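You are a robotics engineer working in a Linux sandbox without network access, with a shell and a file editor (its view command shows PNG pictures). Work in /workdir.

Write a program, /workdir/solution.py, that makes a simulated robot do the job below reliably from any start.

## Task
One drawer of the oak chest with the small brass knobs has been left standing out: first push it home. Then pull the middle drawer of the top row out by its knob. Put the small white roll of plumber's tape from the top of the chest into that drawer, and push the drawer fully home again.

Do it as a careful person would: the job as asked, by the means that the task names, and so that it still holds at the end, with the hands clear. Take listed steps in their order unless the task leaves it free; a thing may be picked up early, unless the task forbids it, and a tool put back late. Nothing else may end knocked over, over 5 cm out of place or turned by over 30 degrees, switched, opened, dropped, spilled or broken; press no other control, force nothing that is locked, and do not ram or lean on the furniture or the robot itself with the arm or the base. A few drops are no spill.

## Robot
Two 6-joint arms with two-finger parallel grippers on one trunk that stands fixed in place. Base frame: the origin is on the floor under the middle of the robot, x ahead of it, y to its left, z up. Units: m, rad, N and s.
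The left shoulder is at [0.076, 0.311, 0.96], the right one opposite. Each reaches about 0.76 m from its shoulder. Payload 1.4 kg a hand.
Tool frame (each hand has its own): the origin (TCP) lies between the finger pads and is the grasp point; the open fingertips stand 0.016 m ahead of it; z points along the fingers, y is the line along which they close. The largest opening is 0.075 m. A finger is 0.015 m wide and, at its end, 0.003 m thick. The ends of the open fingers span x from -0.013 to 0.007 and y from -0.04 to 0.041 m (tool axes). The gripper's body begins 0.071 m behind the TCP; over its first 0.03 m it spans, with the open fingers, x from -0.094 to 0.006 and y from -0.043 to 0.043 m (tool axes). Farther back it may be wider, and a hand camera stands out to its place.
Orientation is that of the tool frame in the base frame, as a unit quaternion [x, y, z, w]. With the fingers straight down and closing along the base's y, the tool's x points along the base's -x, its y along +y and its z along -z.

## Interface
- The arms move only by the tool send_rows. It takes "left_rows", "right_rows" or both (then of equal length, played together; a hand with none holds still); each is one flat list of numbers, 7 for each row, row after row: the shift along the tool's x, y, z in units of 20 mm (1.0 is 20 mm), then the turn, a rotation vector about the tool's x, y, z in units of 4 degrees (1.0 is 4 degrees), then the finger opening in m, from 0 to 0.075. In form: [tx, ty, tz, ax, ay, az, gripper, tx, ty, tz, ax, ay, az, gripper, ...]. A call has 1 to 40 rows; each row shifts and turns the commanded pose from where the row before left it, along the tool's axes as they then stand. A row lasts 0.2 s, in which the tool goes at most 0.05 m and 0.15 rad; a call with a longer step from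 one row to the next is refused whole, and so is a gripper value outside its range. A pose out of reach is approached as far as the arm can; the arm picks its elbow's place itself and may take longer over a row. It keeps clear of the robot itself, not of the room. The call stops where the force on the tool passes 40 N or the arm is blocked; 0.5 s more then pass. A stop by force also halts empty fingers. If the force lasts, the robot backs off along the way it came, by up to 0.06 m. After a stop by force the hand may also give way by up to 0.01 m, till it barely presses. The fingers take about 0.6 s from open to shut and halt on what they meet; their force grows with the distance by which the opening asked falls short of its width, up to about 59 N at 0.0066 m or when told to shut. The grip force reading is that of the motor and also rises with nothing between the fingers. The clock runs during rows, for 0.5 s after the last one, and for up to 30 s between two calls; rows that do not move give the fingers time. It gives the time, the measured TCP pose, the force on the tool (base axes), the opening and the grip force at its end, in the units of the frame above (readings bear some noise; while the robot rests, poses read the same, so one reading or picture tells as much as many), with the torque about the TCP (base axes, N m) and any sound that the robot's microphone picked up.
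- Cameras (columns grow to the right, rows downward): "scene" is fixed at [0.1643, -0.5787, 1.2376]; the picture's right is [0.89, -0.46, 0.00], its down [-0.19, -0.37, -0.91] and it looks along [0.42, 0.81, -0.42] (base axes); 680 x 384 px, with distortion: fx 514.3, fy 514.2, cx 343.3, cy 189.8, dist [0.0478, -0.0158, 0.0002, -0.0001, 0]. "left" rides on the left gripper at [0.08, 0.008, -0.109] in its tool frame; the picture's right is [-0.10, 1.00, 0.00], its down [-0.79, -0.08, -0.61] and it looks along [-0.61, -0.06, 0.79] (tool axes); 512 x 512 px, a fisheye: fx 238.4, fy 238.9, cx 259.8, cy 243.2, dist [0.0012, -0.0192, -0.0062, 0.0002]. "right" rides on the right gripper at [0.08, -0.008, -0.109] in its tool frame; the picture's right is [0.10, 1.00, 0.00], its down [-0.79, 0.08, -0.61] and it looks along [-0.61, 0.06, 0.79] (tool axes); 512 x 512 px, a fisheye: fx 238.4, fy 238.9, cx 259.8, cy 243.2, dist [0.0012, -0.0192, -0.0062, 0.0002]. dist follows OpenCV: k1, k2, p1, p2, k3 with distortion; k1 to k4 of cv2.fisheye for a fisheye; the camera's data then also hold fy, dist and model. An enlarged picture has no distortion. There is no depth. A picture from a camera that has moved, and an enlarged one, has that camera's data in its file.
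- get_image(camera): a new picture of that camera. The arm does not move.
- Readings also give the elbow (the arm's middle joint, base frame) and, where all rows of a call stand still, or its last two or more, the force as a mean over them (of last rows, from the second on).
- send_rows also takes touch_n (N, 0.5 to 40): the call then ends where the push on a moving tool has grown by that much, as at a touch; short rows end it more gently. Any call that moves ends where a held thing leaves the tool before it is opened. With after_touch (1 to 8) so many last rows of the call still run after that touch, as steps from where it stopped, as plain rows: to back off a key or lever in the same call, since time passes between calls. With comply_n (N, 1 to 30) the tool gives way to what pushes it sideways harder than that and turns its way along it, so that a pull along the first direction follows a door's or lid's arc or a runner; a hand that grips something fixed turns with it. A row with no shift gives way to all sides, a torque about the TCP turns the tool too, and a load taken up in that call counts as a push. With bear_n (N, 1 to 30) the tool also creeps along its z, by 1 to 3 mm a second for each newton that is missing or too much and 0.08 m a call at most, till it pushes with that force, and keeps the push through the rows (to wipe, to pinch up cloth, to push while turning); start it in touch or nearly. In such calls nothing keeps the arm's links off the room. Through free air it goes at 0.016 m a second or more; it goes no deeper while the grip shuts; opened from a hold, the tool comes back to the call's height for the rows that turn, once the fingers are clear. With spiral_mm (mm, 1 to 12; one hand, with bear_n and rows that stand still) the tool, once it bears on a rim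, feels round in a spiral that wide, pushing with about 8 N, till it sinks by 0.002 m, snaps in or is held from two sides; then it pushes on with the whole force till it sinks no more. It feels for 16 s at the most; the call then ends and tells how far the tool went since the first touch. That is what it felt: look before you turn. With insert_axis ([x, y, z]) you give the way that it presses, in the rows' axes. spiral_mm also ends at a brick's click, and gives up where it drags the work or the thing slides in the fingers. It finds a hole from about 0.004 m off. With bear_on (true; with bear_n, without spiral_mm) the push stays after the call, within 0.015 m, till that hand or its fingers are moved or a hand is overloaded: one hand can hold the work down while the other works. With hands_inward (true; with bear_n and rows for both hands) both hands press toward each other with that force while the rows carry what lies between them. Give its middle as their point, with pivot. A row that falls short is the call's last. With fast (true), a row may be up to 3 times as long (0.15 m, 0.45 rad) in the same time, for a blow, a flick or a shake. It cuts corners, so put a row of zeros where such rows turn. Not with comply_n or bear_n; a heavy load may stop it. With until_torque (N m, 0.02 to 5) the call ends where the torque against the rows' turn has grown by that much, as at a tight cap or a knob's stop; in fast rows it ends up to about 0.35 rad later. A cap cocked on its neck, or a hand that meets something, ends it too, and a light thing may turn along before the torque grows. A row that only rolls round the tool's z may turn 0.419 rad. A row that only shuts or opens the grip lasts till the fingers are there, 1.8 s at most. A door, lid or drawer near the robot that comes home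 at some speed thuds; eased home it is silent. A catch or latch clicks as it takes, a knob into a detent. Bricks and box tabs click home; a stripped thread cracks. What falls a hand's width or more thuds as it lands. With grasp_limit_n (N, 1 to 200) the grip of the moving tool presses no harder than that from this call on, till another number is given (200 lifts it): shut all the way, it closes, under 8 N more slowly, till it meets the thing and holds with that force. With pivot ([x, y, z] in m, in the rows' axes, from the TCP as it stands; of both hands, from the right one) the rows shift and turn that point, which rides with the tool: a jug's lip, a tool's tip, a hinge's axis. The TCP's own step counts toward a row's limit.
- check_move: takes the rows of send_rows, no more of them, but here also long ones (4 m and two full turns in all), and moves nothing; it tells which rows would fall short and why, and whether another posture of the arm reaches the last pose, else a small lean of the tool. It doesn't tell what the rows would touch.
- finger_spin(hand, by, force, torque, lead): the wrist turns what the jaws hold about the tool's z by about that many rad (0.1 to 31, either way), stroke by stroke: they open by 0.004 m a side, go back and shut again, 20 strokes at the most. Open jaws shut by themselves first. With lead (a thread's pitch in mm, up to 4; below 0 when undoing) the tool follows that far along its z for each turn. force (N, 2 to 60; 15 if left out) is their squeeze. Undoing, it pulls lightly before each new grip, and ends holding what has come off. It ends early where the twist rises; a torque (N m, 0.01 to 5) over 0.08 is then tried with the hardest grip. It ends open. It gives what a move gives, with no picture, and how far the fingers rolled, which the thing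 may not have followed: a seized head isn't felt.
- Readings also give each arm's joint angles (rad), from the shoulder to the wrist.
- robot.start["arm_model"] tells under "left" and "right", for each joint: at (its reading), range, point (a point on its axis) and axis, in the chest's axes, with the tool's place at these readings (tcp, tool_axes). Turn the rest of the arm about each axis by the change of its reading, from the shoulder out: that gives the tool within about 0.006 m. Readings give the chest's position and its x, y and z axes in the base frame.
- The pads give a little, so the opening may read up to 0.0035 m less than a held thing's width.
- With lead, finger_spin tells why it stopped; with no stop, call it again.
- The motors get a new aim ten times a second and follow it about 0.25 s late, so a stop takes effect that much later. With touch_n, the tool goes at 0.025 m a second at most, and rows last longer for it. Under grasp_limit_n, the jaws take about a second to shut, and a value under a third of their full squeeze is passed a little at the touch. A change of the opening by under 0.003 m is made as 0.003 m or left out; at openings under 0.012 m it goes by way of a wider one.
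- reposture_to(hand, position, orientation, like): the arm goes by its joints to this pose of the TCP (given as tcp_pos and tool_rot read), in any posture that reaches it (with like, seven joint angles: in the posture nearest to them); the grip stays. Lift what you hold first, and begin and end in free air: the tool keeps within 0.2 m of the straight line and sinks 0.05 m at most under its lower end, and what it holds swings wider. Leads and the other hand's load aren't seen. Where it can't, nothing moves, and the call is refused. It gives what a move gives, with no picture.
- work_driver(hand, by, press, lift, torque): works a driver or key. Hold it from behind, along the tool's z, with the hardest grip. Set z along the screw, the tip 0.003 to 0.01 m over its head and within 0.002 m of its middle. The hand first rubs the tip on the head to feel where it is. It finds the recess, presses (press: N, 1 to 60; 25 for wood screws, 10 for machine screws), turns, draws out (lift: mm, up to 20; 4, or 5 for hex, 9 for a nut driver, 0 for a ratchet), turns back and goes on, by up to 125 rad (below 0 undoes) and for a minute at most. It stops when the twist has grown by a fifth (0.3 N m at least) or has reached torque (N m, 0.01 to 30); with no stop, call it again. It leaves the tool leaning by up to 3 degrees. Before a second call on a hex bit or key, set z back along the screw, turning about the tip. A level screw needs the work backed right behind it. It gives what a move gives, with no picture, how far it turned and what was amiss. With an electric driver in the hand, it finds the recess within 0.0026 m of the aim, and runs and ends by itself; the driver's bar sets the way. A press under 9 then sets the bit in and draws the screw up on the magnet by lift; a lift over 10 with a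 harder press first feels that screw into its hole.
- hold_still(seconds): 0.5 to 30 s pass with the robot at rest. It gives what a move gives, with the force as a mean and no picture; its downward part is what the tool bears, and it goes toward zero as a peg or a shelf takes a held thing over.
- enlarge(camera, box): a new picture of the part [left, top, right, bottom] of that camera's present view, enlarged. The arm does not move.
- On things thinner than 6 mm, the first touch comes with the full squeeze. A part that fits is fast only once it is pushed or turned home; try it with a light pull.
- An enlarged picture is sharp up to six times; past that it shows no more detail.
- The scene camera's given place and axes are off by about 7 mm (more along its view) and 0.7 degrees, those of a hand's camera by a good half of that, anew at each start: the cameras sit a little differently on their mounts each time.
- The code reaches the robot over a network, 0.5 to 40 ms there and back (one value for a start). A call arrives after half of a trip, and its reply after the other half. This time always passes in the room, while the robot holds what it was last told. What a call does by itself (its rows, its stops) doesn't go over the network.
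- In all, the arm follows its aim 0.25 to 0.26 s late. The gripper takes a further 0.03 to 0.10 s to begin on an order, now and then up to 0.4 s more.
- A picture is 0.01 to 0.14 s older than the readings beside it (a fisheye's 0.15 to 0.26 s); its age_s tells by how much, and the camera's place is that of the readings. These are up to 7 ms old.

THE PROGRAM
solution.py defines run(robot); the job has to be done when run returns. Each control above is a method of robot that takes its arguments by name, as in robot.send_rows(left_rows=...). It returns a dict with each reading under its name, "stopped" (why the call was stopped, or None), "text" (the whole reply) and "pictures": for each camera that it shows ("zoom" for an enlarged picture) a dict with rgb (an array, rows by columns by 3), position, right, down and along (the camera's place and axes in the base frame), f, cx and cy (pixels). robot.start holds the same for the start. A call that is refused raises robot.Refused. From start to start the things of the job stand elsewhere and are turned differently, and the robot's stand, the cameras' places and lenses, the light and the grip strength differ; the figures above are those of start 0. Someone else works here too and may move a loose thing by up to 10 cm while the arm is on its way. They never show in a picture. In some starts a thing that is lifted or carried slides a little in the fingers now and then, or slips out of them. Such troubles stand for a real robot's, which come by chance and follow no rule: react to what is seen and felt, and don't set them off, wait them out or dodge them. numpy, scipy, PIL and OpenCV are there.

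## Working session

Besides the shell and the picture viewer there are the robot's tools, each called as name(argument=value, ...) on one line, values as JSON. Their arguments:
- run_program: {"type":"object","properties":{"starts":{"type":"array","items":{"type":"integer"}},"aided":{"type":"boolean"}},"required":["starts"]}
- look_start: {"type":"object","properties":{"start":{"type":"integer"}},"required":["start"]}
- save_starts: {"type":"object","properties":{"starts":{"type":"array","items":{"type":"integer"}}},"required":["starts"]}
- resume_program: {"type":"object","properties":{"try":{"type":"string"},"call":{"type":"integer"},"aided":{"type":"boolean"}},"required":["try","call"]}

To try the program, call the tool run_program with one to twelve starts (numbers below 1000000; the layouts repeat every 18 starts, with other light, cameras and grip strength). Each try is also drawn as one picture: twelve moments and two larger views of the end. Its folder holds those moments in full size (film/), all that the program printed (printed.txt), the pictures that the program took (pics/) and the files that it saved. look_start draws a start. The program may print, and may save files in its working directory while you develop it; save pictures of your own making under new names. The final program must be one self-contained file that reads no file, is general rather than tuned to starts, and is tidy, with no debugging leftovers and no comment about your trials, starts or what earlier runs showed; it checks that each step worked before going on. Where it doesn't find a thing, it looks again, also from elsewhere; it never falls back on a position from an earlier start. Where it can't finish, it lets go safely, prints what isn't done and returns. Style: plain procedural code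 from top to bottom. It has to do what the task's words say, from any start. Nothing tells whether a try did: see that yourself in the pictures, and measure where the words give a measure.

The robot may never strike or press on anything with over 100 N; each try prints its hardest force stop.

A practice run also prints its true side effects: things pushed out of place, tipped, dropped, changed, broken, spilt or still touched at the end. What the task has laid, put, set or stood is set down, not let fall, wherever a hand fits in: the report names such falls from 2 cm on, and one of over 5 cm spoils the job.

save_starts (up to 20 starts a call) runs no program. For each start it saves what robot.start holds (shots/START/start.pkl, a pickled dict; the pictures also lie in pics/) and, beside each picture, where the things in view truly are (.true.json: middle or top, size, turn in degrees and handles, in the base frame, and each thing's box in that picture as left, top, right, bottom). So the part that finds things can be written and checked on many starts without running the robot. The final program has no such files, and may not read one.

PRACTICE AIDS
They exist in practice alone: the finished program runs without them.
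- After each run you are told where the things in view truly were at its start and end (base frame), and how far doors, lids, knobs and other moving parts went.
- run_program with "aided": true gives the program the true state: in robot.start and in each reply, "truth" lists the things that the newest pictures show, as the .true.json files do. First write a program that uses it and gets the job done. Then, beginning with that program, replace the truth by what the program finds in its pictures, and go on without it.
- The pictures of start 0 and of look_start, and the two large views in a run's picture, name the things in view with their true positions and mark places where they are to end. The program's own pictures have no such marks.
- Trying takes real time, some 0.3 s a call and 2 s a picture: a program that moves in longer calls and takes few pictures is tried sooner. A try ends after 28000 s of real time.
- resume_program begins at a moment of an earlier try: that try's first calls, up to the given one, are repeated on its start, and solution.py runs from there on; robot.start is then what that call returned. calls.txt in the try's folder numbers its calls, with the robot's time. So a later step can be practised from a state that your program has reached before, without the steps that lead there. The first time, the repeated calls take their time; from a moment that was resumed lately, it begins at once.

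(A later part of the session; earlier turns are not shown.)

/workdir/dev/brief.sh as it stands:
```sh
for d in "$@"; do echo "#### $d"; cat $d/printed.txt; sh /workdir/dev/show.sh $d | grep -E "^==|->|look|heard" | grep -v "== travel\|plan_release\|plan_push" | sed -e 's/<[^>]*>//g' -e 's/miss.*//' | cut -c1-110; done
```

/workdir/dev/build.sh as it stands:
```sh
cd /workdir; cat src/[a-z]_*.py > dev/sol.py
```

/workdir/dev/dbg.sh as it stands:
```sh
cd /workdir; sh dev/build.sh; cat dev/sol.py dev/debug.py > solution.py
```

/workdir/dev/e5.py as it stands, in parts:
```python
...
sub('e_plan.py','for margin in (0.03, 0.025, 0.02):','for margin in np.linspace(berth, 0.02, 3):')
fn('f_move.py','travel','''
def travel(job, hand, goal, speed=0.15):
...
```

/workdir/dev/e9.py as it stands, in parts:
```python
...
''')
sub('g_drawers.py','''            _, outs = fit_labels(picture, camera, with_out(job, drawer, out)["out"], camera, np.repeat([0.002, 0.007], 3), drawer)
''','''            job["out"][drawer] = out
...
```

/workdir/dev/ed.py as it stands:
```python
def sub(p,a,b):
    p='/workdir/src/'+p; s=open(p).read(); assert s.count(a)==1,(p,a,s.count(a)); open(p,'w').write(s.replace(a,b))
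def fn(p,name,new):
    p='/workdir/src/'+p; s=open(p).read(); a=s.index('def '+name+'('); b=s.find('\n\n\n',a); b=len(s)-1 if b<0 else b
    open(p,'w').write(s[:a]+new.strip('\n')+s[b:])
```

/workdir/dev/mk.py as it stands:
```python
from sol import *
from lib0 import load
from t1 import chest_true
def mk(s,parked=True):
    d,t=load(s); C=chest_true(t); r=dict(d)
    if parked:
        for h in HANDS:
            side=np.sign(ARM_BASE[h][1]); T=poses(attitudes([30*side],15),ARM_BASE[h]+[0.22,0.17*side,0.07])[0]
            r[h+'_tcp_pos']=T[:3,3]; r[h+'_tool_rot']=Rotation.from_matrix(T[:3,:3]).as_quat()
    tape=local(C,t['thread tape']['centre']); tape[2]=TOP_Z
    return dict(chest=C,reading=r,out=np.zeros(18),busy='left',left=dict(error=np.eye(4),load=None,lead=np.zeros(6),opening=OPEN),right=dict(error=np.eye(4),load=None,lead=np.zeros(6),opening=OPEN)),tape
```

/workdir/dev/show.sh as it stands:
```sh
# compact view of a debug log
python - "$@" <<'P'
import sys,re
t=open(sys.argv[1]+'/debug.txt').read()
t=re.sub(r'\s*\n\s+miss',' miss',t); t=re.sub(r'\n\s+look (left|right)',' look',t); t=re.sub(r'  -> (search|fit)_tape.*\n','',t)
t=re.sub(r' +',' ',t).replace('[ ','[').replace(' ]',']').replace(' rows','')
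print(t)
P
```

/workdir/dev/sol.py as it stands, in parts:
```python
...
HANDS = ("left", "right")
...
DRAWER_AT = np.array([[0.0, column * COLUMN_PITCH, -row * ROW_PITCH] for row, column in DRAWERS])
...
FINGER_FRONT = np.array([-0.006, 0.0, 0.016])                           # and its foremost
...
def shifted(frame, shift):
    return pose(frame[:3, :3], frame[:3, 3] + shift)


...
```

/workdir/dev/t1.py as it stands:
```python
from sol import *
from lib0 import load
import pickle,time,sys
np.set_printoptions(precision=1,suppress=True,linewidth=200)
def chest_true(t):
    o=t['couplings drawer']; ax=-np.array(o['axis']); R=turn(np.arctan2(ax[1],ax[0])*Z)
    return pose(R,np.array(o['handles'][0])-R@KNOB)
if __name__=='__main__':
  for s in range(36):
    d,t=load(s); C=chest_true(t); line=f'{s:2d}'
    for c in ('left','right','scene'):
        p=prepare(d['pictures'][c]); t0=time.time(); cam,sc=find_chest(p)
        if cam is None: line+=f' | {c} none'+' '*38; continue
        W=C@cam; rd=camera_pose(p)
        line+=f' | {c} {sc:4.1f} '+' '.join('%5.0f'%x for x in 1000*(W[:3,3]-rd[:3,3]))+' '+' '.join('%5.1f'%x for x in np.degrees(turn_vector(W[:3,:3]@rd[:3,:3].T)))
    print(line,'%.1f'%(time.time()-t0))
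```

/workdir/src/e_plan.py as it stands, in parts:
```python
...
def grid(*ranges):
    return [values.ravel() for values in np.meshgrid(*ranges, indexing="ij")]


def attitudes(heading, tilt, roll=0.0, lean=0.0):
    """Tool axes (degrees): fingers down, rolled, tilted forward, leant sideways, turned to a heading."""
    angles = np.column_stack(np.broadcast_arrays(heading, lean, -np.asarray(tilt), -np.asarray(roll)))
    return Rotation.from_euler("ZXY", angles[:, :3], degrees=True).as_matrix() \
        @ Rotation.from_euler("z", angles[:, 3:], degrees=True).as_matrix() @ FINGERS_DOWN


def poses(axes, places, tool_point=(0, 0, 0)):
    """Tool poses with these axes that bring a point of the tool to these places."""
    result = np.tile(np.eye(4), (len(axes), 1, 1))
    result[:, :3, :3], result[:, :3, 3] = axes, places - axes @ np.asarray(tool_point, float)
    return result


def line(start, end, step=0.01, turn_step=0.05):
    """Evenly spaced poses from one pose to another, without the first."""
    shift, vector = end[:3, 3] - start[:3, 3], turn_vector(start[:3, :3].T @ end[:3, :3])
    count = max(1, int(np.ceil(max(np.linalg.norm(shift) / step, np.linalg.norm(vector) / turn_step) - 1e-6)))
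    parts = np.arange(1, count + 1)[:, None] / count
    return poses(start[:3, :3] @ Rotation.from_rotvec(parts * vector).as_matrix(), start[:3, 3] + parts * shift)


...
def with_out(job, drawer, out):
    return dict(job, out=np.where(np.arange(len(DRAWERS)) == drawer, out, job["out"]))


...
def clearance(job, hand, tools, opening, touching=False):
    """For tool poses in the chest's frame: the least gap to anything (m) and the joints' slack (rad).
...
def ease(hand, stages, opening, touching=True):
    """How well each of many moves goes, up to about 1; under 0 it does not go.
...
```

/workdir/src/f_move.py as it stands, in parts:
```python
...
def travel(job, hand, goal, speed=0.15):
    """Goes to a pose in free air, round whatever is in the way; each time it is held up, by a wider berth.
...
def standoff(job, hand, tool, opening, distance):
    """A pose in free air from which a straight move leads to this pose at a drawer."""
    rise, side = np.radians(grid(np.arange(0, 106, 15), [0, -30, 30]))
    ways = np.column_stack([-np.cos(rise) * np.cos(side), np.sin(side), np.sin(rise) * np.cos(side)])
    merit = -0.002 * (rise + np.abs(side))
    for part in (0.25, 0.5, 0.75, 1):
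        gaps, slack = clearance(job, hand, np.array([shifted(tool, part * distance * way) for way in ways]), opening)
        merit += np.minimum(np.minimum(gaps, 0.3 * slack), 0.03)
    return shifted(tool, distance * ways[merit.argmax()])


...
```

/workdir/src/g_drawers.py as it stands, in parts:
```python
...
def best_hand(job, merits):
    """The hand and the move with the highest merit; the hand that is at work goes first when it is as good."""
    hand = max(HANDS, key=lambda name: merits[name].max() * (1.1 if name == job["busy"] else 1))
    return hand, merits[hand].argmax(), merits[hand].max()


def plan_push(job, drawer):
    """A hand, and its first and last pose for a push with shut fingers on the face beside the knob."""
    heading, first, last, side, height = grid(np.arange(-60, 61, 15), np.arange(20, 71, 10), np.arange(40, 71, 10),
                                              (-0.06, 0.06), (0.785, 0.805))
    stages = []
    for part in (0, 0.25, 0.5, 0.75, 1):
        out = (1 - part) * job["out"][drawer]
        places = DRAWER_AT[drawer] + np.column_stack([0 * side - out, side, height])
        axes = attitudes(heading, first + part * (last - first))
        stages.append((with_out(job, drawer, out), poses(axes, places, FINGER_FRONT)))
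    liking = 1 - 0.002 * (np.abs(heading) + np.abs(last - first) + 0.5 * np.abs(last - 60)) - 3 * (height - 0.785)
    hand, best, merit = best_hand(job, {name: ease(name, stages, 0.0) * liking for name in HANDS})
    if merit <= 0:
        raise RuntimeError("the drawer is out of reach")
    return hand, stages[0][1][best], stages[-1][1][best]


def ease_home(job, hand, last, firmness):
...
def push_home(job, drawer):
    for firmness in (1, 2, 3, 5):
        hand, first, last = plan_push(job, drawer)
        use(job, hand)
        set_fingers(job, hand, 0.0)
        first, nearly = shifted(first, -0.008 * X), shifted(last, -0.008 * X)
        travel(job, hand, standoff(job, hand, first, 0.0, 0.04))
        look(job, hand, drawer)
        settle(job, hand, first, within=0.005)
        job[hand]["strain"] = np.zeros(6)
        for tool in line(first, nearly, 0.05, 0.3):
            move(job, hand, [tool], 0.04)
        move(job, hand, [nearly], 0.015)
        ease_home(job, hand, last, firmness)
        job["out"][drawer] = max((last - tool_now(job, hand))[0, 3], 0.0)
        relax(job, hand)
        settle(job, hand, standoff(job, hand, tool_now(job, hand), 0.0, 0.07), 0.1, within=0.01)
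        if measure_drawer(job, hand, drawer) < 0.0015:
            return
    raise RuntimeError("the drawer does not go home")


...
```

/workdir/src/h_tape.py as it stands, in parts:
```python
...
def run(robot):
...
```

```bash
cd /workdir/dev && sh build.sh && cat > t48.py <<'EOF'
from mk import *
np.set_printoptions(precision=0,suppress=True,linewidth=200)
outs={1:(0.138,0.15),5:(0.181,),6:(0.183,),9:(0.183,),10:(0.184,)}
seen=set()
for s in range(18):
    job,_=mk(s); key=tuple(np.round(job['chest'][:2].ravel(),2))
    if key in seen: continue
    seen.add(key)
    for drawer,out in [(0,0.12)]+[(1,o) for o in outs.get(s,(0.19,))]:
        j=with_out(job,drawer,out)
        try: h,first,last=plan_push(j,drawer)
        except RuntimeError: print(s,drawer,out,'X'); continue
        j=dict(j,busy=h); o=''
        for back,dist in ((0.008,0.04),(0.008,0.07),(0.012,0.07)):
            f=shifted(first,-back*X); so=standoff(j,h,f,0.0,dist); path=np.concatenate([so[None],line(so,f,dist/4)])
            g,sl=clearance(j,h,path,0.0); o+=f" | {1000*(so-f)[:3,3]} g{1000*g} s{sl.min():.2f}"
        print(s,drawer,out,h[0],o)
EOF
python t48.py
```

```text
0 0 0.12 l  | [-40.   0.   0.] g[48. 38. 28. 18.  8.] s0.41 | [-70.   0.   0.] g[56. 55. 43. 25.  8.] s0.36 | [-70.   0.   0.] g[53. 57. 47. 29. 12.] s0.35
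0 1 0.19 l  | [-40.   0.   0.] g[44. 38. 28. 18.  8.] s0.36 | [-68.   0.  18.] g[35. 44. 42. 25.  8.] s0.31 | [-68.   0.  18.] g[33. 41. 46. 29. 12.] s0.30
1 0 0.12 r  | [-10.   0.  39.] g[18. 14. 11.  9.  6.] s0.28 | [ 0.  0. 70.] g[29. 17.  9.  6.  6.] s0.28 | [ 0.  0. 70.] g[25. 20. 13. 10. 10.] s0.27
1 1 0.138 l  | [ 0.  0. 40.] g[9. 7. 6. 6. 6.] s0.50 | [18.  0. 68.] g[29. 12. -0.  1.  6.] s0.50 | [18.  0. 68.] g[25. 12.  4.  5.  7.] s0.49
1 1 0.15 l  | [ 0.  0. 40.] g[13.  7.  5.  0. -1.] s0.54 | [-18.   0.  68.] g[45. 29. 13. -0. -1.] s0.50 | [-18.   0.  68.] g[46. 29. 12. -3. -5.] s0.50
2 0 0.12 l  | [-40.   0.   0.] g[44. 38. 28. 18.  8.] s0.33 | [-70.   0.   0.] g[30. 37. 43. 25.  8.] s0.29 | [-68.   0.  18.] g[43. 48. 46. 29. 12.] s0.37
2 1 0.19 l  | [-28.   0.  28.] g[29. 29. 22. 15.  8.] s0.18 | [-30. -35.  52.] g[27. 31. 23. 15.  8.] s0.16 | [-30. -35.  52.] g[23. 30. 27. 19. 12.] s0.16
3 0 0.12 l  | [-40.   0.   0.] g[48. 38. 28. 18.  8.] s0.20 | [-70.   0.   0.] g[66. 55. 43. 25.  8.] s0.15 | [-70.   0.   0.] g[69. 57. 47. 29. 12.] s0.14
3 1 0.19 l  | [-40.   0.   0.] g[48. 38. 28. 18.  8.] s0.13 | [-61. -35.   0.] g[40. 31. 29. 23.  8.] s0.11 | [-61. -35.   0.] g[44. 34. 30. 27. 12.] s0.10
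5 0 0.12 l  | [-39.   0.  10.] g[28. 31. 27. 18.  8.] s0.32 | [-49.   0.  49.] g[27. 40. 33. 20.  8.] s0.31 | [-43. -35.  43.] g[30. 41. 33. 23. 12.] s0.31
5 1 0.181 l  | [ 0.  0. 40.] g[8. 8. 8. 8. 8.] s0.32 | [ 0.  0. 70.] g[11. 10.  8.  8.  8.] s0.32 | [ 0.  0. 70.] g[7. 7. 7. 7. 7.] s0.31
7 0 0.12 l  | [-20.   0.  35.] g[24. 20. 16. 12.  7.] s0.15 | [-18.   0.  68.] g[26. 29. 17. 11.  7.] s0.15 | [-18.   0.  68.] g[23. 26. 21. 15. 11.] s0.14
7 1 0.19 l  | [-40.   0.   0.] g[48. 38. 28. 18.  8.] s0.21 | [-70.   0.   0.] g[38. 50. 43. 25.  8.] s0.20 | [-70.   0.   0.] g[35. 48. 47. 29. 12.] s0.20
10 0 0.12 l  | [-10.   0.  39.] g[12. 15. 13. 10.  8.] s0.39 | [ 0.  0. 70.] g[19. 10.  8.  8.  8.] s0.40 | [ 0.  0. 70.] g[18. 13. 12. 12. 12.] s0.39
10 1 0.184 l  | [ -9. -20.  33.] g[ 6.  8. 10.  8.  6.] s0.41 | [ 0.  0. 70.] g[15. 15.  9.  6.  6.] s0.41 | [18.  0. 68.] g[29. 12.  4.  5. 10.] s0.41
12 0 0.12 l  | [-40.   0.   0.] g[37. 38. 28. 18.  8.] s0.16 | [-68.   0.  18.] g[41. 44. 42. 25.  8.] s0.20 | [-68.   0.  18.] g[39. 42. 45. 29. 12.] s0.19
12 1 0.19 l  | [-28.   0.  28.] g[29. 29. 22. 15.  8.] s0.22 | [-30. -35.  52.] g[27. 31. 23. 15.  8.] s0.19 | [-30. -35.  52.] g[23. 30. 27. 19. 12.] s0.18
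```

```bash
cd /workdir/dev && cat > /tmp/e.py <<'EOF'
import sys; sys.path.insert(0,'/workdir/dev')
from ed import *
fn('g_drawers.py','plan_push','''
def plan_push(job, drawer):
    """A hand, and its first and last pose for a push with shut fingers on the face beside the knob."""
    heading, first, last, side, height = grid(np.arange(-60, 61, 15), np.arange(20, 71, 10), np.arange(40, 71, 10),
                                              (-0.06, 0.06), (0.785, 0.805))
    stages = []
    for part in (0, 0.25, 0.5, 0.75, 1):
        way = (1 - part) * (job["out"][drawer] + 0.01)
        places = DRAWER_AT[drawer] + np.column_stack([0 * side - way, side, height])
        axes = attitudes(heading, first + part * (last - first))
        stages.append((with_out(job, drawer, min(way, job["out"][drawer])), poses(axes, places, FINGER_FRONT)))
    liking = 1 - 0.002 * (np.abs(heading) + np.abs(last - first) + 0.5 * np.abs(last - 60)) - 3 * (height - 0.785)
    hand, best, merit = best_hand(job, {name: ease(name, stages, 0.0) * liking for name in HANDS})
    if merit <= 0:
        raise RuntimeError("the drawer is out of reach")
    return hand, stages[0][1][best], stages[-1][1][best]
''')
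sub('g_drawers.py','''        first, nearly = shifted(first, -0.008 * X), shifted(last, -0.008 * X)
        travel(job, hand, standoff(job, hand, first, 0.0, 0.04))
''','''        travel(job, hand, standoff(job, hand, first, 0.0, 0.07))
''')
sub('g_drawers.py','''        job[hand]["strain"] = np.zeros(6)
        for tool in line(first''','''        nearly, job[hand]["strain"] = shifted(last, -0.008 * X), np.zeros(6)
        for tool in line(first''')
sub('f_move.py','''        merit += np.minimum(np.minimum(gaps, 0.3 * slack), 0.03)
''','''        merit += np.minimum(np.minimum(gaps, 0.3 * slack), 0.03) + 4 * np.minimum(gaps, 0.008)
''')
EOF
python /tmp/e.py; sh build.sh; cat > t48.py <<'EOF'
from mk import *
np.set_printoptions(precision=0,suppress=True,linewidth=200)
outs={1:(0.138,0.145,0.15,0.156),5:(0.181,0.192),6:(0.183,),9:(0.183,),10:(0.184,0.192)}
def d(T): return '<%s h%.0f t%.0f>' % (1000 * T[:3, 3], np.degrees(np.arctan2(-T[0, 1], T[1, 1])), np.degrees(np.arccos(-T[2, 2])))
seen=set()
for s in range(18):
    job,_=mk(s); key=tuple(np.round(job['chest'][:2].ravel(),2))
    if key in seen: continue
    seen.add(key)
    for drawer,out in [(0,0.12)]+[(1,o) for o in outs.get(s,(0.192,))]:
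        j=with_out(job,drawer,out)
        try: h,first,last=plan_push(j,drawer)
        except RuntimeError: print(s,drawer,out,'X'); continue
        j=dict(j,busy=h); so=standoff(j,h,first,0.0,0.07); path=np.concatenate([so[None],line(so,first,0.07/4)])
        g,sl=clearance(j,h,path,0.0); print(s,drawer,out,h[0],d(first),d(last),f" | {1000*(so-first)[:3,3]} g{1000*g} s{sl.min():.2f}")
EOF
python t48.py
```

```text
0 0 0.12 l <[-147.  157.  785.] h-0 t70> <[-17. 157. 785.] h-0 t70>  | [-70.   0.   0.] g[54. 56. 45. 27. 10.] s0.36
0 1 0.192 l <[-219.   60.  785.] h-0 t70> <[-17.  60. 785.] h-0 t70>  | [-68.   0.  18.] g[33. 41. 44. 27. 10.] s0.30
1 0 0.12 r <[-142.  145.  805.] h45 t70> <[-12. 145. 805.] h45 t70>  | [ 0.  0. 70.] g[27. 18. 11.  8.  8.] s0.28
1 1 0.138 l <[-159.  -49.  813.] h-45 t40> <[-12. -48. 808.] h-45 t60>  | [-18.   0.  68.] g[46. 30. 16.  8.  6.] s0.53
1 1 0.145 l <[-164.  -51.  816.] h-45 t30> <[-12. -48. 805.] h-45 t70>  | [-49.   0.  49.] g[53. 42. 29. 17.  3.] s0.47
1 1 0.15 l <[-169.  -51.  816.] h-45 t30> <[-12. -48. 805.] h-45 t70>  | [-49.   0.  49.] g[49. 42. 29. 17.  3.] s0.46
1 1 0.156 l <[-175.  -51.  816.] h-45 t30> <[-12. -48. 808.] h-45 t60>  | [-49.   0.  49.] g[44. 42. 29. 17.  3.] s0.45
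2 0 0.12 l <[-147.  157.  785.] h-0 t70> <[-17. 157. 785.] h-0 t70>  | [-70.   0.   0.] g[29. 37. 45. 27. 10.] s0.29
2 1 0.192 l <[-219.  -60.  785.] h-0 t70> <[-17. -60. 785.] h-0 t70>  | [-30. -35.  52.] g[23. 30. 25. 17. 10.] s0.16
3 0 0.12 l <[-147.  157.  785.] h-0 t70> <[-17. 157. 785.] h-0 t70>  | [-70.   0.   0.] g[68. 56. 45. 27. 10.] s0.15
3 1 0.192 l <[-219.   60.  785.] h-0 t70> <[-17.  60. 785.] h-0 t70>  | [-61. -35.   0.] g[42. 32. 30. 25. 10.] s0.10
5 0 0.12 l <[-147.  157.  785.] h-0 t70> <[-17. 157. 785.] h-0 t70>  | [-43. -35.  43.] g[32. 42. 31. 21. 10.] s0.31
5 1 0.181 l <[-208.  -56.  805.] h-15 t70> <[-17. -56. 805.] h-15 t70>  | [ 0.  0. 70.] g[21. 20. 12.  9.  9.] s0.40
5 1 0.192 l <[-217.  -51.  805.] h-30 t70> <[-15. -51. 805.] h-30 t70>  | [ 0.  0. 70.] g[28. 19. 12.  9.  9.] s0.57
7 0 0.12 l <[-145.  285.  808.] h-30 t60> <[-15. 286. 805.] h-30 t70>  | [-18.   0.  68.] g[24. 27. 19. 13.  9.] s0.15
7 1 0.192 l <[-219.  -60.  788.] h-0 t60> <[-17. -60. 785.] h-0 t70>  | [-70.   0.   0.] g[35. 48. 45. 27. 10.] s0.20
10 0 0.12 l <[-147.  157.  788.] h-0 t60> <[-17. 157. 785.] h-0 t70>  | [ 0.  0. 70.] g[20. 11. 10. 10. 10.] s0.39
10 1 0.184 l <[-206.  -48.  805.] h-45 t70> <[-12. -48. 805.] h-45 t70>  | [ 0.  0. 70.] g[13. 13. 11.  8.  8.] s0.41
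10 1 0.192 l <[-213.  -60.  818.] h-0 t20> <[-17. -60. 805.] h-0 t70>  | [-68.   0.  18.] g[31. 42. 33. 15. -1.] s0.44
12 0 0.12 l <[-147.  157.  785.] h-0 t70> <[-17. 157. 785.] h-0 t70>  | [-68.   0.  18.] g[40. 43. 44. 27. 10.] s0.19
12 1 0.192 l <[-219.  -60.  785.] h-0 t70> <[-17. -60. 785.] h-0 t70>  | [-30. -35.  52.] g[23. 30. 25. 17. 10.] s0.18
```

```bash
cd /workdir && sh dev/dbg.sh && awk 'length>120{print FILENAME": "FNR": "length}' dev/sol.py
```

```text
(no output)
```

run_program(starts=[109,127,145,131,136,133,129,137], aided=true)

```text
start 109: the program ran to its end; ended at 244 s after 152 calls; force stops 0; side effects: none; picture: runs/039_start109/film.png
truly, at the start (base frame, m): elbows drawer middle [0.439, 0.117, 0.765], slid to 0.12 (shut 0.0, open 0.2); couplings drawer middle [0.559, -0.1, 0.765], slid to 0.0 (shut 0.0, open 0.2); thread tape middle [0.558, 0.065, 0.866], turned 154.0 degrees; copper elbow middle [0.389, 0.181, 0.744], turned -83.0 degrees; copper elbow middle [0.395, 0.124, 0.744], turned -98.0 degrees; copper elbow middle [0.393, 0.072, 0.744], turned -84.0 degrees; copper elbow middle [0.467, 0.122, 0.744], turned -95.0 degrees; copper elbow middle [0.467, 0.181, 0.744], turned -105.0 degrees
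truly, at the end (base frame, m): elbows drawer middle [0.559, 0.117, 0.765], slid to -0.0 (shut 0.0, open 0.2); couplings drawer middle [0.559, -0.1, 0.765], slid to 0.0 (shut 0.0, open 0.2); thread tape middle [0.549, -0.1, 0.742], turned 162.0 degrees; pipe caps drawer middle [0.559, -0.317, 0.765], slid to 0.0 (shut 0.0, open 0.2)
truly, parts that move: elbows drawer slides from 0 (shut) to 200 (open) mm: 120 at the start, -0 to 120 on the way, -0 at the end; couplings drawer slides from 0 (shut) to 200 (open) mm: 0 at the start, 0 to 146.6 on the way, 0 at the end; pipe caps drawer slides from 0 (shut) to 200 (open) mm: 0 at the start, 0 to 0 on the way, 0 at the end; knobs drawer slides from 0 (shut) to 200 (open) mm: 0 at the start, 0 to 0 on the way, 0 at the end; hinges drawer slides from 0 (shut) to 200 (open) mm: 0 at the start, 0 to 0 on the way, 0 at the end; bobbers drawer slides from 0 (shut) to 200 (open) mm: 0 at the start, 0 to 0 on the way, 0 at the end; sinkers drawer slides from 0 (shut) to 200 (open) mm: 0 at the start, 0 to 0 on the way, 0 at the end; corks drawer slides from 0 (shut) to 200 (open) mm: 0 at the start, 0 to 0 on the way, 0 at the end

start 127: the program ran to its end; ended at 254 s after 154 calls; force stops 0; side effects: none; picture: runs/039_start127/film.png
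truly, at the start (base frame, m): elbows drawer middle [0.439, 0.117, 0.765], slid to 0.12 (shut 0.0, open 0.2); couplings drawer middle [0.559, -0.1, 0.765], slid to 0.0 (shut 0.0, open 0.2); thread tape middle [0.558, 0.065, 0.866], turned 154.0 degrees; copper elbow middle [0.393, 0.072, 0.744], turned -84.0 degrees; copper elbow middle [0.395, 0.124, 0.744], turned -98.0 degrees; copper elbow middle [0.467, 0.122, 0.744], turned -95.0 degrees; copper elbow middle [0.467, 0.181, 0.744], turned -105.0 degrees
truly, at the end (base frame, m): elbows drawer middle [0.559, 0.117, 0.765], slid to -0.0 (shut 0.0, open 0.2); couplings drawer middle [0.559, -0.1, 0.765], slid to -0.0 (shut 0.0, open 0.2); thread tape middle [0.55, -0.095, 0.742], turned 143.0 degrees; couplings drawer compartment top [0.605, -0.1, 0.736], turned -90.0 degrees; pipe caps drawer middle [0.559, -0.317, 0.765], slid to 0.0 (shut 0.0, open 0.2)
truly, parts that move: elbows drawer slides from 0 (shut) to 200 (open) mm: 120 at the start, -0 to 120 on the way, -0 at the end; couplings drawer slides from 0 (shut) to 200 (open) mm: 0 at the start, 0 to 141 on the way, -0 at the end; pipe caps drawer slides from 0 (shut) to 200 (open) mm: 0 at the start, 0 to 0 on the way, 0 at the end; knobs drawer slides from 0 (shut) to 200 (open) mm: 0 at the start, 0 to 0 on the way, 0 at the end; hinges drawer slides from 0 (shut) to 200 (open) mm: 0 at the start, 0 to 0 on the way, 0 at the end; bobbers drawer slides from 0 (shut) to 200 (open) mm: 0 at the start, 0 to 0 on the way, 0 at the end; sinkers drawer slides from 0 (shut) to 200 (open) mm: 0 at the start, 0 to 0 on the way, 0 at the end; corks drawer slides from 0 (shut) to 200 (open) mm: 0 at the start, 0 to 0 on the way, 0 at the end

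start 145: the program ran to its end; ended at 241 s after 144 calls; force stops 0; side effects: none; picture: runs/039_start145/film.png
truly, at the start (base frame, m): elbows drawer middle [0.439, 0.117, 0.765], slid to 0.12 (shut 0.0, open 0.2); couplings drawer middle [0.559, -0.1, 0.765], slid to 0.0 (shut 0.0, open 0.2); thread tape middle [0.558, 0.065, 0.866], turned 154.0 degrees; copper elbow middle [0.388, 0.181, 0.744], turned -83.0 degrees; copper elbow middle [0.395, 0.125, 0.744], turned -98.0 degrees; copper elbow middle [0.393, 0.072, 0.744], turned -84.0 degrees; copper elbow middle [0.467, 0.181, 0.744], turned -105.0 degrees; copper elbow middle [0.467, 0.122, 0.744], turned -95.0 degrees
truly, at the end (base frame, m): elbows drawer middle [0.559, 0.117, 0.765], slid to -0.0 (shut 0.0, open 0.2); couplings drawer middle [0.559, -0.1, 0.765], slid to -0.0 (shut 0.0, open 0.2); thread tape middle [0.553, -0.136, 0.742], turned 175.0 degrees; couplings drawer compartment top [0.605, -0.1, 0.736], turned -90.0 degrees; pipe caps drawer middle [0.559, -0.317, 0.765], slid to 0.0 (shut 0.0, open 0.2)
truly, parts that move: elbows drawer slides from 0 (shut) to 200 (open) mm: 120 at the start, -0 to 120 on the way, -0 at the end; couplings drawer slides from 0 (shut) to 200 (open) mm: 0 at the start, 0 to 137.8 on the way, -0 at the end; pipe caps drawer slides from 0 (shut) to 200 (open) mm: 0 at the start, 0 to 0 on the way, 0 at the end; knobs drawer slides from 0 (shut) to 200 (open) mm: 0 at the start, 0 to 0 on the way, 0 at the end; hinges drawer slides from 0 (shut) to 200 (open) mm: 0 at the start, 0 to 0 on the way, 0 at the end; bobbers drawer slides from 0 (shut) to 200 (open) mm: 0 at the start, 0 to 0 on the way, 0 at the end; sinkers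 drawer slides from 0 (shut) to 200 (open) mm: 0 at the start, 0 to 0 on the way, 0 at the end; corks drawer slides from 0 (shut) to 200 (open) mm: 0 at the start, 0 to 0 on the way, 0 at the end

start 131: the program ran to its end; ended at 202 s after 125 calls; force stops 0; side effects: none; picture: runs/039_start131/film.png
truly, at the start (base frame, m): elbows drawer middle [0.539, 0.167, 0.765], slid to 0.12 (shut 0.0, open 0.2); couplings drawer middle [0.659, -0.05, 0.765], slid to 0.0 (shut 0.0, open 0.2); thread tape middle [0.621, 0.107, 0.866], turned -81.0 degrees; pipe caps drawer middle [0.659, -0.267, 0.765], slid to 0.0 (shut 0.0, open 0.2); brackets drawer middle [0.659, -0.267, 0.655], slid to 0.0 (shut 0.0, open 0.2); copper elbow middle [0.567, 0.172, 0.744], turned -95.0 degrees; copper elbow middle [0.567, 0.231, 0.744], turned -105.0 degrees; knobs drawer middle [0.659, -0.05, 0.655], slid to 0.0 (shut 0.0, open 0.2); line drawer middle [0.659, -0.267, 0.545], slid to 0.0 (shut 0.0, open 0.2)
truly, at the end (base frame, m): elbows drawer middle [0.659, 0.167, 0.765], slid to -0.0 (shut 0.0, open 0.2); couplings drawer middle [0.659, -0.05, 0.765], slid to -0.0 (shut 0.0, open 0.2); thread tape middle [0.693, -0.035, 0.742], turned -152.0 degrees
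truly, parts that move: elbows drawer slides from 0 (shut) to 200 (open) mm: 120 at the start, -0 to 120 on the way, -0 at the end; couplings drawer slides from 0 (shut) to 200 (open) mm: 0 at the start, 0 to 183.3 on the way, -0 at the end; pipe caps drawer slides from 0 (shut) to 200 (open) mm: 0 at the start, 0 to 0 on the way, 0 at the end; brackets drawer slides from 0 (shut) to 200 (open) mm: 0 at the start, 0 to 0 on the way, 0 at the end; knobs drawer slides from 0 (shut) to 200 (open) mm: 0 at the start, 0 to 0 on the way, 0 at the end; line drawer slides from 0 (shut) to 200 (open) mm: 0 at the start, 0 to 0 on the way, 0 at the end; hinges drawer slides from 0 (shut) to 200 (open) mm: 0 at the start, 0 to 0 on the way, 0 at the end; sinkers drawer slides from 0 (shut) to 200 (open) mm: 0 at the start, 0 to 0 on the way, 0 at the end

start 136: the program ran to its end; ended at 237 s after 151 calls; force stops 0; side effects: none; picture: runs/039_start136/film.png
truly, at the start (base frame, m): elbows drawer middle [0.489, 0.167, 0.765], slid to 0.12 (shut 0.0, open 0.2); couplings drawer middle [0.609, -0.05, 0.765], slid to 0.0 (shut 0.0, open 0.2); thread tape middle [0.671, -0.128, 0.866], turned -174.0 degrees; copper elbow middle [0.517, 0.231, 0.744], turned -105.0 degrees
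truly, at the end (base frame, m): elbows drawer middle [0.609, 0.167, 0.765], slid to -0.0 (shut 0.0, open 0.2); couplings drawer middle [0.609, -0.05, 0.765], slid to -0.0 (shut 0.0, open 0.2); thread tape middle [0.631, -0.068, 0.742], turned -97.0 degrees
truly, parts that move: elbows drawer slides from 0 (shut) to 200 (open) mm: 120 at the start, -0 to 120 on the way, -0 at the end; couplings drawer slides from 0 (shut) to 200 (open) mm: 0 at the start, 0 to 191.3 on the way, -0 at the end; pipe caps drawer slides from 0 (shut) to 200 (open) mm: 0 at the start, 0 to 0 on the way, 0 at the end; knobs drawer slides from 0 (shut) to 200 (open) mm: 0 at the start, 0 to 0 on the way, 0 at the end; hinges drawer slides from 0 (shut) to 200 (open) mm: 0 at the start, 0 to 0 on the way, 0 at the end; bobbers drawer slides from 0 (shut) to 200 (open) mm: 0 at the start, 0 to 0 on the way, 0 at the end; sinkers drawer slides from 0 (shut) to 200 (open) mm: 0 at the start, 0 to 0 on the way, 0 at the end; corks drawer slides from 0 (shut) to 200 (open) mm: 0 at the start, 0 to 0 on the way, 0 at the end

start 133: the program ran to its end; ended at 180 s after 111 calls; force stops 0; side effects: none; picture: runs/039_start133/film.png
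truly, at the start (base frame, m): elbows drawer middle [0.334, 0.57, 0.765], slid to 0.12 (shut 0.0, open 0.2); couplings drawer middle [0.572, 0.501, 0.765], slid to 0.0 (shut 0.0, open 0.2); thread tape middle [0.68, 0.504, 0.866], turned -163.0 degrees; copper elbow middle [0.333, 0.506, 0.744], turned -39.0 degrees; copper elbow middle [0.297, 0.544, 0.744], turned -53.0 degrees; copper elbow middle [0.35, 0.593, 0.744], turned -50.0 degrees
truly, at the end (base frame, m): elbows drawer middle [0.418, 0.655, 0.765], slid to -0.0 (shut 0.0, open 0.2); couplings drawer middle [0.572, 0.501, 0.765], slid to -0.0 (shut 0.0, open 0.2); thread tape middle [0.585, 0.51, 0.742], turned 138.0 degrees; copper coupling middle [0.474, 0.515, 0.751], turned -57.0 degrees; copper coupling middle [0.493, 0.493, 0.751], turned -42.0 degrees; copper coupling middle [0.515, 0.468, 0.751], turned -53.0 degrees; copper coupling middle [0.541, 0.449, 0.751], turned -38.0 degrees; copper coupling middle [0.567, 0.43, 0.751], turned -50.0 degrees
truly, parts that move: elbows drawer slides from 0 (shut) to 200 (open) mm: 120 at the start, -0 to 120 on the way, -0 at the end; couplings drawer slides from 0 (shut) to 200 (open) mm: 0 at the start, 0 to 190.7 on the way, -0 at the end; pipe caps drawer slides from 0 (shut) to 200 (open) mm: 0 at the start, 0 to 0 on the way, 0 at the end; knobs drawer slides from 0 (shut) to 200 (open) mm: 0 at the start, 0 to 0 on the way, 0 at the end; hinges drawer slides from 0 (shut) to 200 (open) mm: 0 at the start, 0 to 0 on the way, 0 at the end; bobbers drawer slides from 0 (shut) to 200 (open) mm: 0 at the start, 0 to 0 on the way, 0 at the end; corks drawer slides from 0 (shut) to 200 (open) mm: 0 at the start, 0 to 0 on the way, 0 at the end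; sinkers drawer slides from 0 (shut) to 200 (open) mm: 0 at the start, 0 to 0 on the way, 0 at the end

start 129: the program ran to its end; ended at 212 s after 124 calls; force stops 0; side effects: none; picture: runs/039_start129/film.png
truly, at the start (base frame, m): elbows drawer middle [0.676, 0.268, 0.765], slid to 0.12 (shut 0.0, open 0.2); couplings drawer middle [0.607, 0.029, 0.765], slid to 0.0 (shut 0.0, open 0.2); thread tape middle [0.608, -0.075, 0.866], turned 139.0 degrees; pipe caps drawer middle [0.454, -0.124, 0.765], slid to 0.0 (shut 0.0, open 0.2); brackets drawer middle [0.454, -0.124, 0.655], slid to 0.0 (shut 0.0, open 0.2); wax tin middle [0.697, -0.442, 0.915], turned 45.0 degrees; line drawer middle [0.454, -0.124, 0.545], slid to 0.0 (shut 0.0, open 0.2)
truly, at the end (base frame, m): elbows drawer middle [0.761, 0.183, 0.765], slid to -0.0 (shut 0.0, open 0.2); couplings drawer middle [0.607, 0.029, 0.765], slid to -0.0 (shut 0.0, open 0.2); thread tape middle [0.606, 0.013, 0.742], turned 170.0 degrees; pipe caps drawer middle [0.454, -0.124, 0.765], slid to 0.0 (shut 0.0, open 0.2)
truly, parts that move: elbows drawer slides from 0 (shut) to 200 (open) mm: 120 at the start, -0 to 120 on the way, -0 at the end; couplings drawer slides from 0 (shut) to 200 (open) mm: 0 at the start, 0 to 190.7 on the way, -0 at the end; pipe caps drawer slides from 0 (shut) to 200 (open) mm: 0 at the start, 0 to 0 on the way, 0 at the end; brackets drawer slides from 0 (shut) to 200 (open) mm: 0 at the start, 0 to 0 on the way, 0 at the end; line drawer slides from 0 (shut) to 200 (open) mm: 0 at the start, 0 to 0 on the way, 0 at the end; knobs drawer slides from 0 (shut) to 200 (open) mm: 0 at the start, 0 to 0 on the way, 0 at the end;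 hinges drawer slides from 0 (shut) to 200 (open) mm: 0 at the start, 0 to 0 on the way, 0 at the end; bobbers drawer slides from 0 (shut) to 200 (open) mm: 0 at the start, 0 to 0 on the way, 0 at the end

start 137: the program ran to its end; ended at 226 s after 143 calls; force stops 0; side effects: none; picture: runs/039_start137/film.png
truly, at the start (base frame, m): elbows drawer middle [0.639, 0.167, 0.765], slid to 0.12 (shut 0.0, open 0.2); couplings drawer middle [0.759, -0.05, 0.765], slid to 0.0 (shut 0.0, open 0.2); thread tape middle [0.745, 0.029, 0.866], turned 154.0 degrees; pipe caps drawer middle [0.759, -0.267, 0.765], slid to 0.0 (shut 0.0, open 0.2); copper elbow middle [0.593, 0.122, 0.744], turned -84.0 degrees; brackets drawer middle [0.759, -0.267, 0.655], slid to 0.0 (shut 0.0, open 0.2)
truly, at the end (base frame, m): elbows drawer middle [0.759, 0.167, 0.765], slid to -0.0 (shut 0.0, open 0.2); couplings drawer middle [0.759, -0.05, 0.765], slid to -0.0 (shut 0.0, open 0.2); thread tape middle [0.79, -0.067, 0.742], turned -132.0 degrees
truly, parts that move: elbows drawer slides from 0 (shut) to 200 (open) mm: 120 at the start, -0 to 120 on the way, -0 at the end; couplings drawer slides from 0 (shut) to 200 (open) mm: 0 at the start, 0 to 189.2 on the way, -0 at the end; pipe caps drawer slides from 0 (shut) to 200 (open) mm: 0 at the start, 0 to 0 on the way, 0 at the end; brackets drawer slides from 0 (shut) to 200 (open) mm: 0 at the start, 0 to 0 on the way, 0 at the end; knobs drawer slides from 0 (shut) to 200 (open) mm: 0 at the start, 0 to 0 on the way, 0 at the end; hinges drawer slides from 0 (shut) to 200 (open) mm: 0 at the start, 0 to 0 on the way, 0 at the end; bobbers drawer slides from 0 (shut) to 200 (open) mm: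 0 at the start, 0 to 0 on the way, 0 at the end; sinkers drawer slides from 0 (shut) to 200 (open) mm: 0 at the start, 0 to 0 on the way, 0 at the end
```

```bash
cd /workdir && cat > dev/t49.py <<'EOF'
import re,glob,subprocess,sys,numpy as np
for d in sorted(glob.glob('/workdir/runs/%s_*'%sys.argv[1])):
    t=subprocess.run(['sh','/workdir/dev/show.sh',d],capture_output=True,text=True).stdout
    print('##',d[14:],open(d+'/printed.txt').read())
    trav=False; worst=0; fmax=0
    for l in t.split('\n'):
        if l.startswith('== travel'): trav=True; continue
        m=re.match(r' #\d+ [\d.]+ [lr] .*F\[([^\]]*)\].*miss \[([^\]]*)\]',l)
        if not m: trav=False; continue
        F=np.array(m.group(1).split(),float); e=np.array(m.group(2).split(),float)
        if trav: worst=max(worst,np.linalg.norm(e[:3]))
        if (trav and np.linalg.norm(e[:3])>14) or np.linalg.norm(F)>17 or 'out of reach' in l or 'stopped' in l: print(re.sub(r'\["(left|right) hand out of reach.*"\]','OOR',l)[:190])
    print('worst travel miss',round(worst,1), 'measure', re.findall(r'cou (-?[\d.]+)[^\n]*\n -> measure_drawer ([\d.]+)',t))
EOF
python dev/t49.py 039
```

```text
## 039_start109 
 #22 41.5 r 9 <[-8.2 141.8 800.7] h46 t68 r0> w0.0 F[-16.9 -7.5 5.2] miss [-5.3 -3.1 -4.2 -0.9 1.5 1.1] slack 0.54
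 #61 99.5 r 2 <[-168.5 0.9 767.7] h168 t45 r44> w22.8 F[9.1 0.6 -5.4] OOR miss [3.3 2.5 -0.1 0.6 -1.6 0.2] slack 0.23
 #68 108.7 r 8 <[-182.7 34.1 822.7] h163 t42 r42> w49.8 F[0.9 1.4 -2.7] ['right hand out of reach, approached as far as the arm can: row 2 (row 2: joint 4 at its end (1 is at the shoulder); 
 #142 227.6 l 7 <[-6.9 -45.7 802.2] h-45 t69 r0> w0.0 F[-17. 8.6 6.] miss [-5.5 2.2 -2.6 0.9 0.8 -0.2] slack 0.71
worst travel miss 37.3 measure [('0.0', '0.0000'), ('0.0925', '0.0925'), ('0.1466', '0.1466'), ('0.0', '0.0000')]
## 039_start127 
 #21 42.3 r 10 <[-5.6 138.2 801.6] h46 t69 r1> w0.0 F[-21.8 -7.4 5.5] miss [-5.2 -6.7 -3.2 -0.5 1.2 0.8] slack 0.54
 #71 120.7 l 5 <[-166.6 -3. 768.4] h-170 t46 r46> w23.0 F[7.6 -11.9 -6.] OOR miss [10.4 -2.2 0.5 -0.3 -1.9 1.7] slack 0.24
 #72 121.5 l 3 <[-166.6 -3. 768.5] h-170 t46 r46> w23.0 F[8.5 -11.9 -5.2] OOR miss [10.4 -2.2 0.6 -0.3 -1.9 1.7] slack 0.24
 #144 236.5 l 7 <[-9.3 -48.2 806.3] h-30 t58 r1> w0.0 F[-16.8 5.9 4.9] miss [-5.1 3.4 -1.5 1.6 0.9 0.1] slack 0.60
worst travel miss 10.5 measure [('0.0', '0.0000'), ('0.094', '0.0943'), ('0.141', '0.1404'), ('-0.0', '0.0000')]
## 039_start129 
 #95 155.8 r 7 <[163.8 -534. 1015.4] h20 t10 r3> w74.8 F[-1.8 1.8 -2.9] miss [-9.8 14.1 3.5 2.4 1.2 -0.] slack 0.29
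 #116 198.6 l 8 <[-15.1 58.7 780.8] h-0 t69 r-1> w0.0 F[-15.1 10.7 5.7] miss [-5.8 -1.3 -4. -0.8 0.8 -0.] slack 0.63
worst travel miss 17.5 measure [('0.0', '0.0000'), ('0.1907', '0.1918'), ('-0.0', '0.0001')]
## 039_start131 
 #116 187.4 l 7 <[-14.1 -54.5 782.6] h-15 t69 r1> w0.0 F[-16. 7.6 6.2] miss [-5.6 1. -2.2 1.5 1. 0.2] slack 0.49
worst travel miss 10.3 measure [('0.0', '0.0000'), ('0.1833', '0.1830'), ('-0.0', '0.0000')]
## 039_start133 
 #19 34.5 l 7 <[-14.8 285.6 807.5] h-30 t70 r-1> w0.0 F[-13.6 -11.8 4.6] miss [-5.5 0.1 2.6 -0.8 -0.1 0.] slack 0.35
worst travel miss 8.9 measure [('0.0', '0.0000'), ('0.1907', '0.1913'), ('-0.0', '0.0000')]
## 039_start136 
worst travel miss 10.2 measure [('0.0', '0.0000'), ('0.1446', '0.1449'), ('0.1913', '0.1907'), ('-0.0', '0.0000')]
## 039_start137 
 #21 40.1 r 8 <[-14.2 152.3 780.8] h15 t69 r-1> w0.0 F[-16. -6.3 3.7] miss [-4. -0.3 -4. -1. 1.2 -0.] slack 0.22
 #131 207.2 r 8 <[-15.7 -59.7 779.6] h-0 t69 r-1> w0.0 F[-18.7 -2.5 5.4] miss [-5.7 0.3 -5.2 -1. 1.1 -0.] slack 0.61
worst travel miss 9.6 measure [('0.0', '0.0002'), ('0.1892', '0.1884'), ('-0.0', '0.0000')]
## 039_start145 
 #58 97.3 r 3 <[-162.4 1.3 768.3] h168 t45 r44> w23.0 F[10. 0.9 -3.] OOR miss [8.7 2.5 0.1 0.7 -3.1 0.4] slack 0.24
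 #133 222.1 l 9 <[-7.4 -44.5 806.4] h-30 t59 r1> w0.0 F[-18. 7.5 2.7] miss [-4.9 7.1 -1.4 1.8 0.3 0.2] slack 0.61
worst travel miss 9.4 measure [('0.0', '0.0000'), ('0.0924', '0.0926'), ('0.1378', '0.1371'), ('-0.0', '0.0003')]
```

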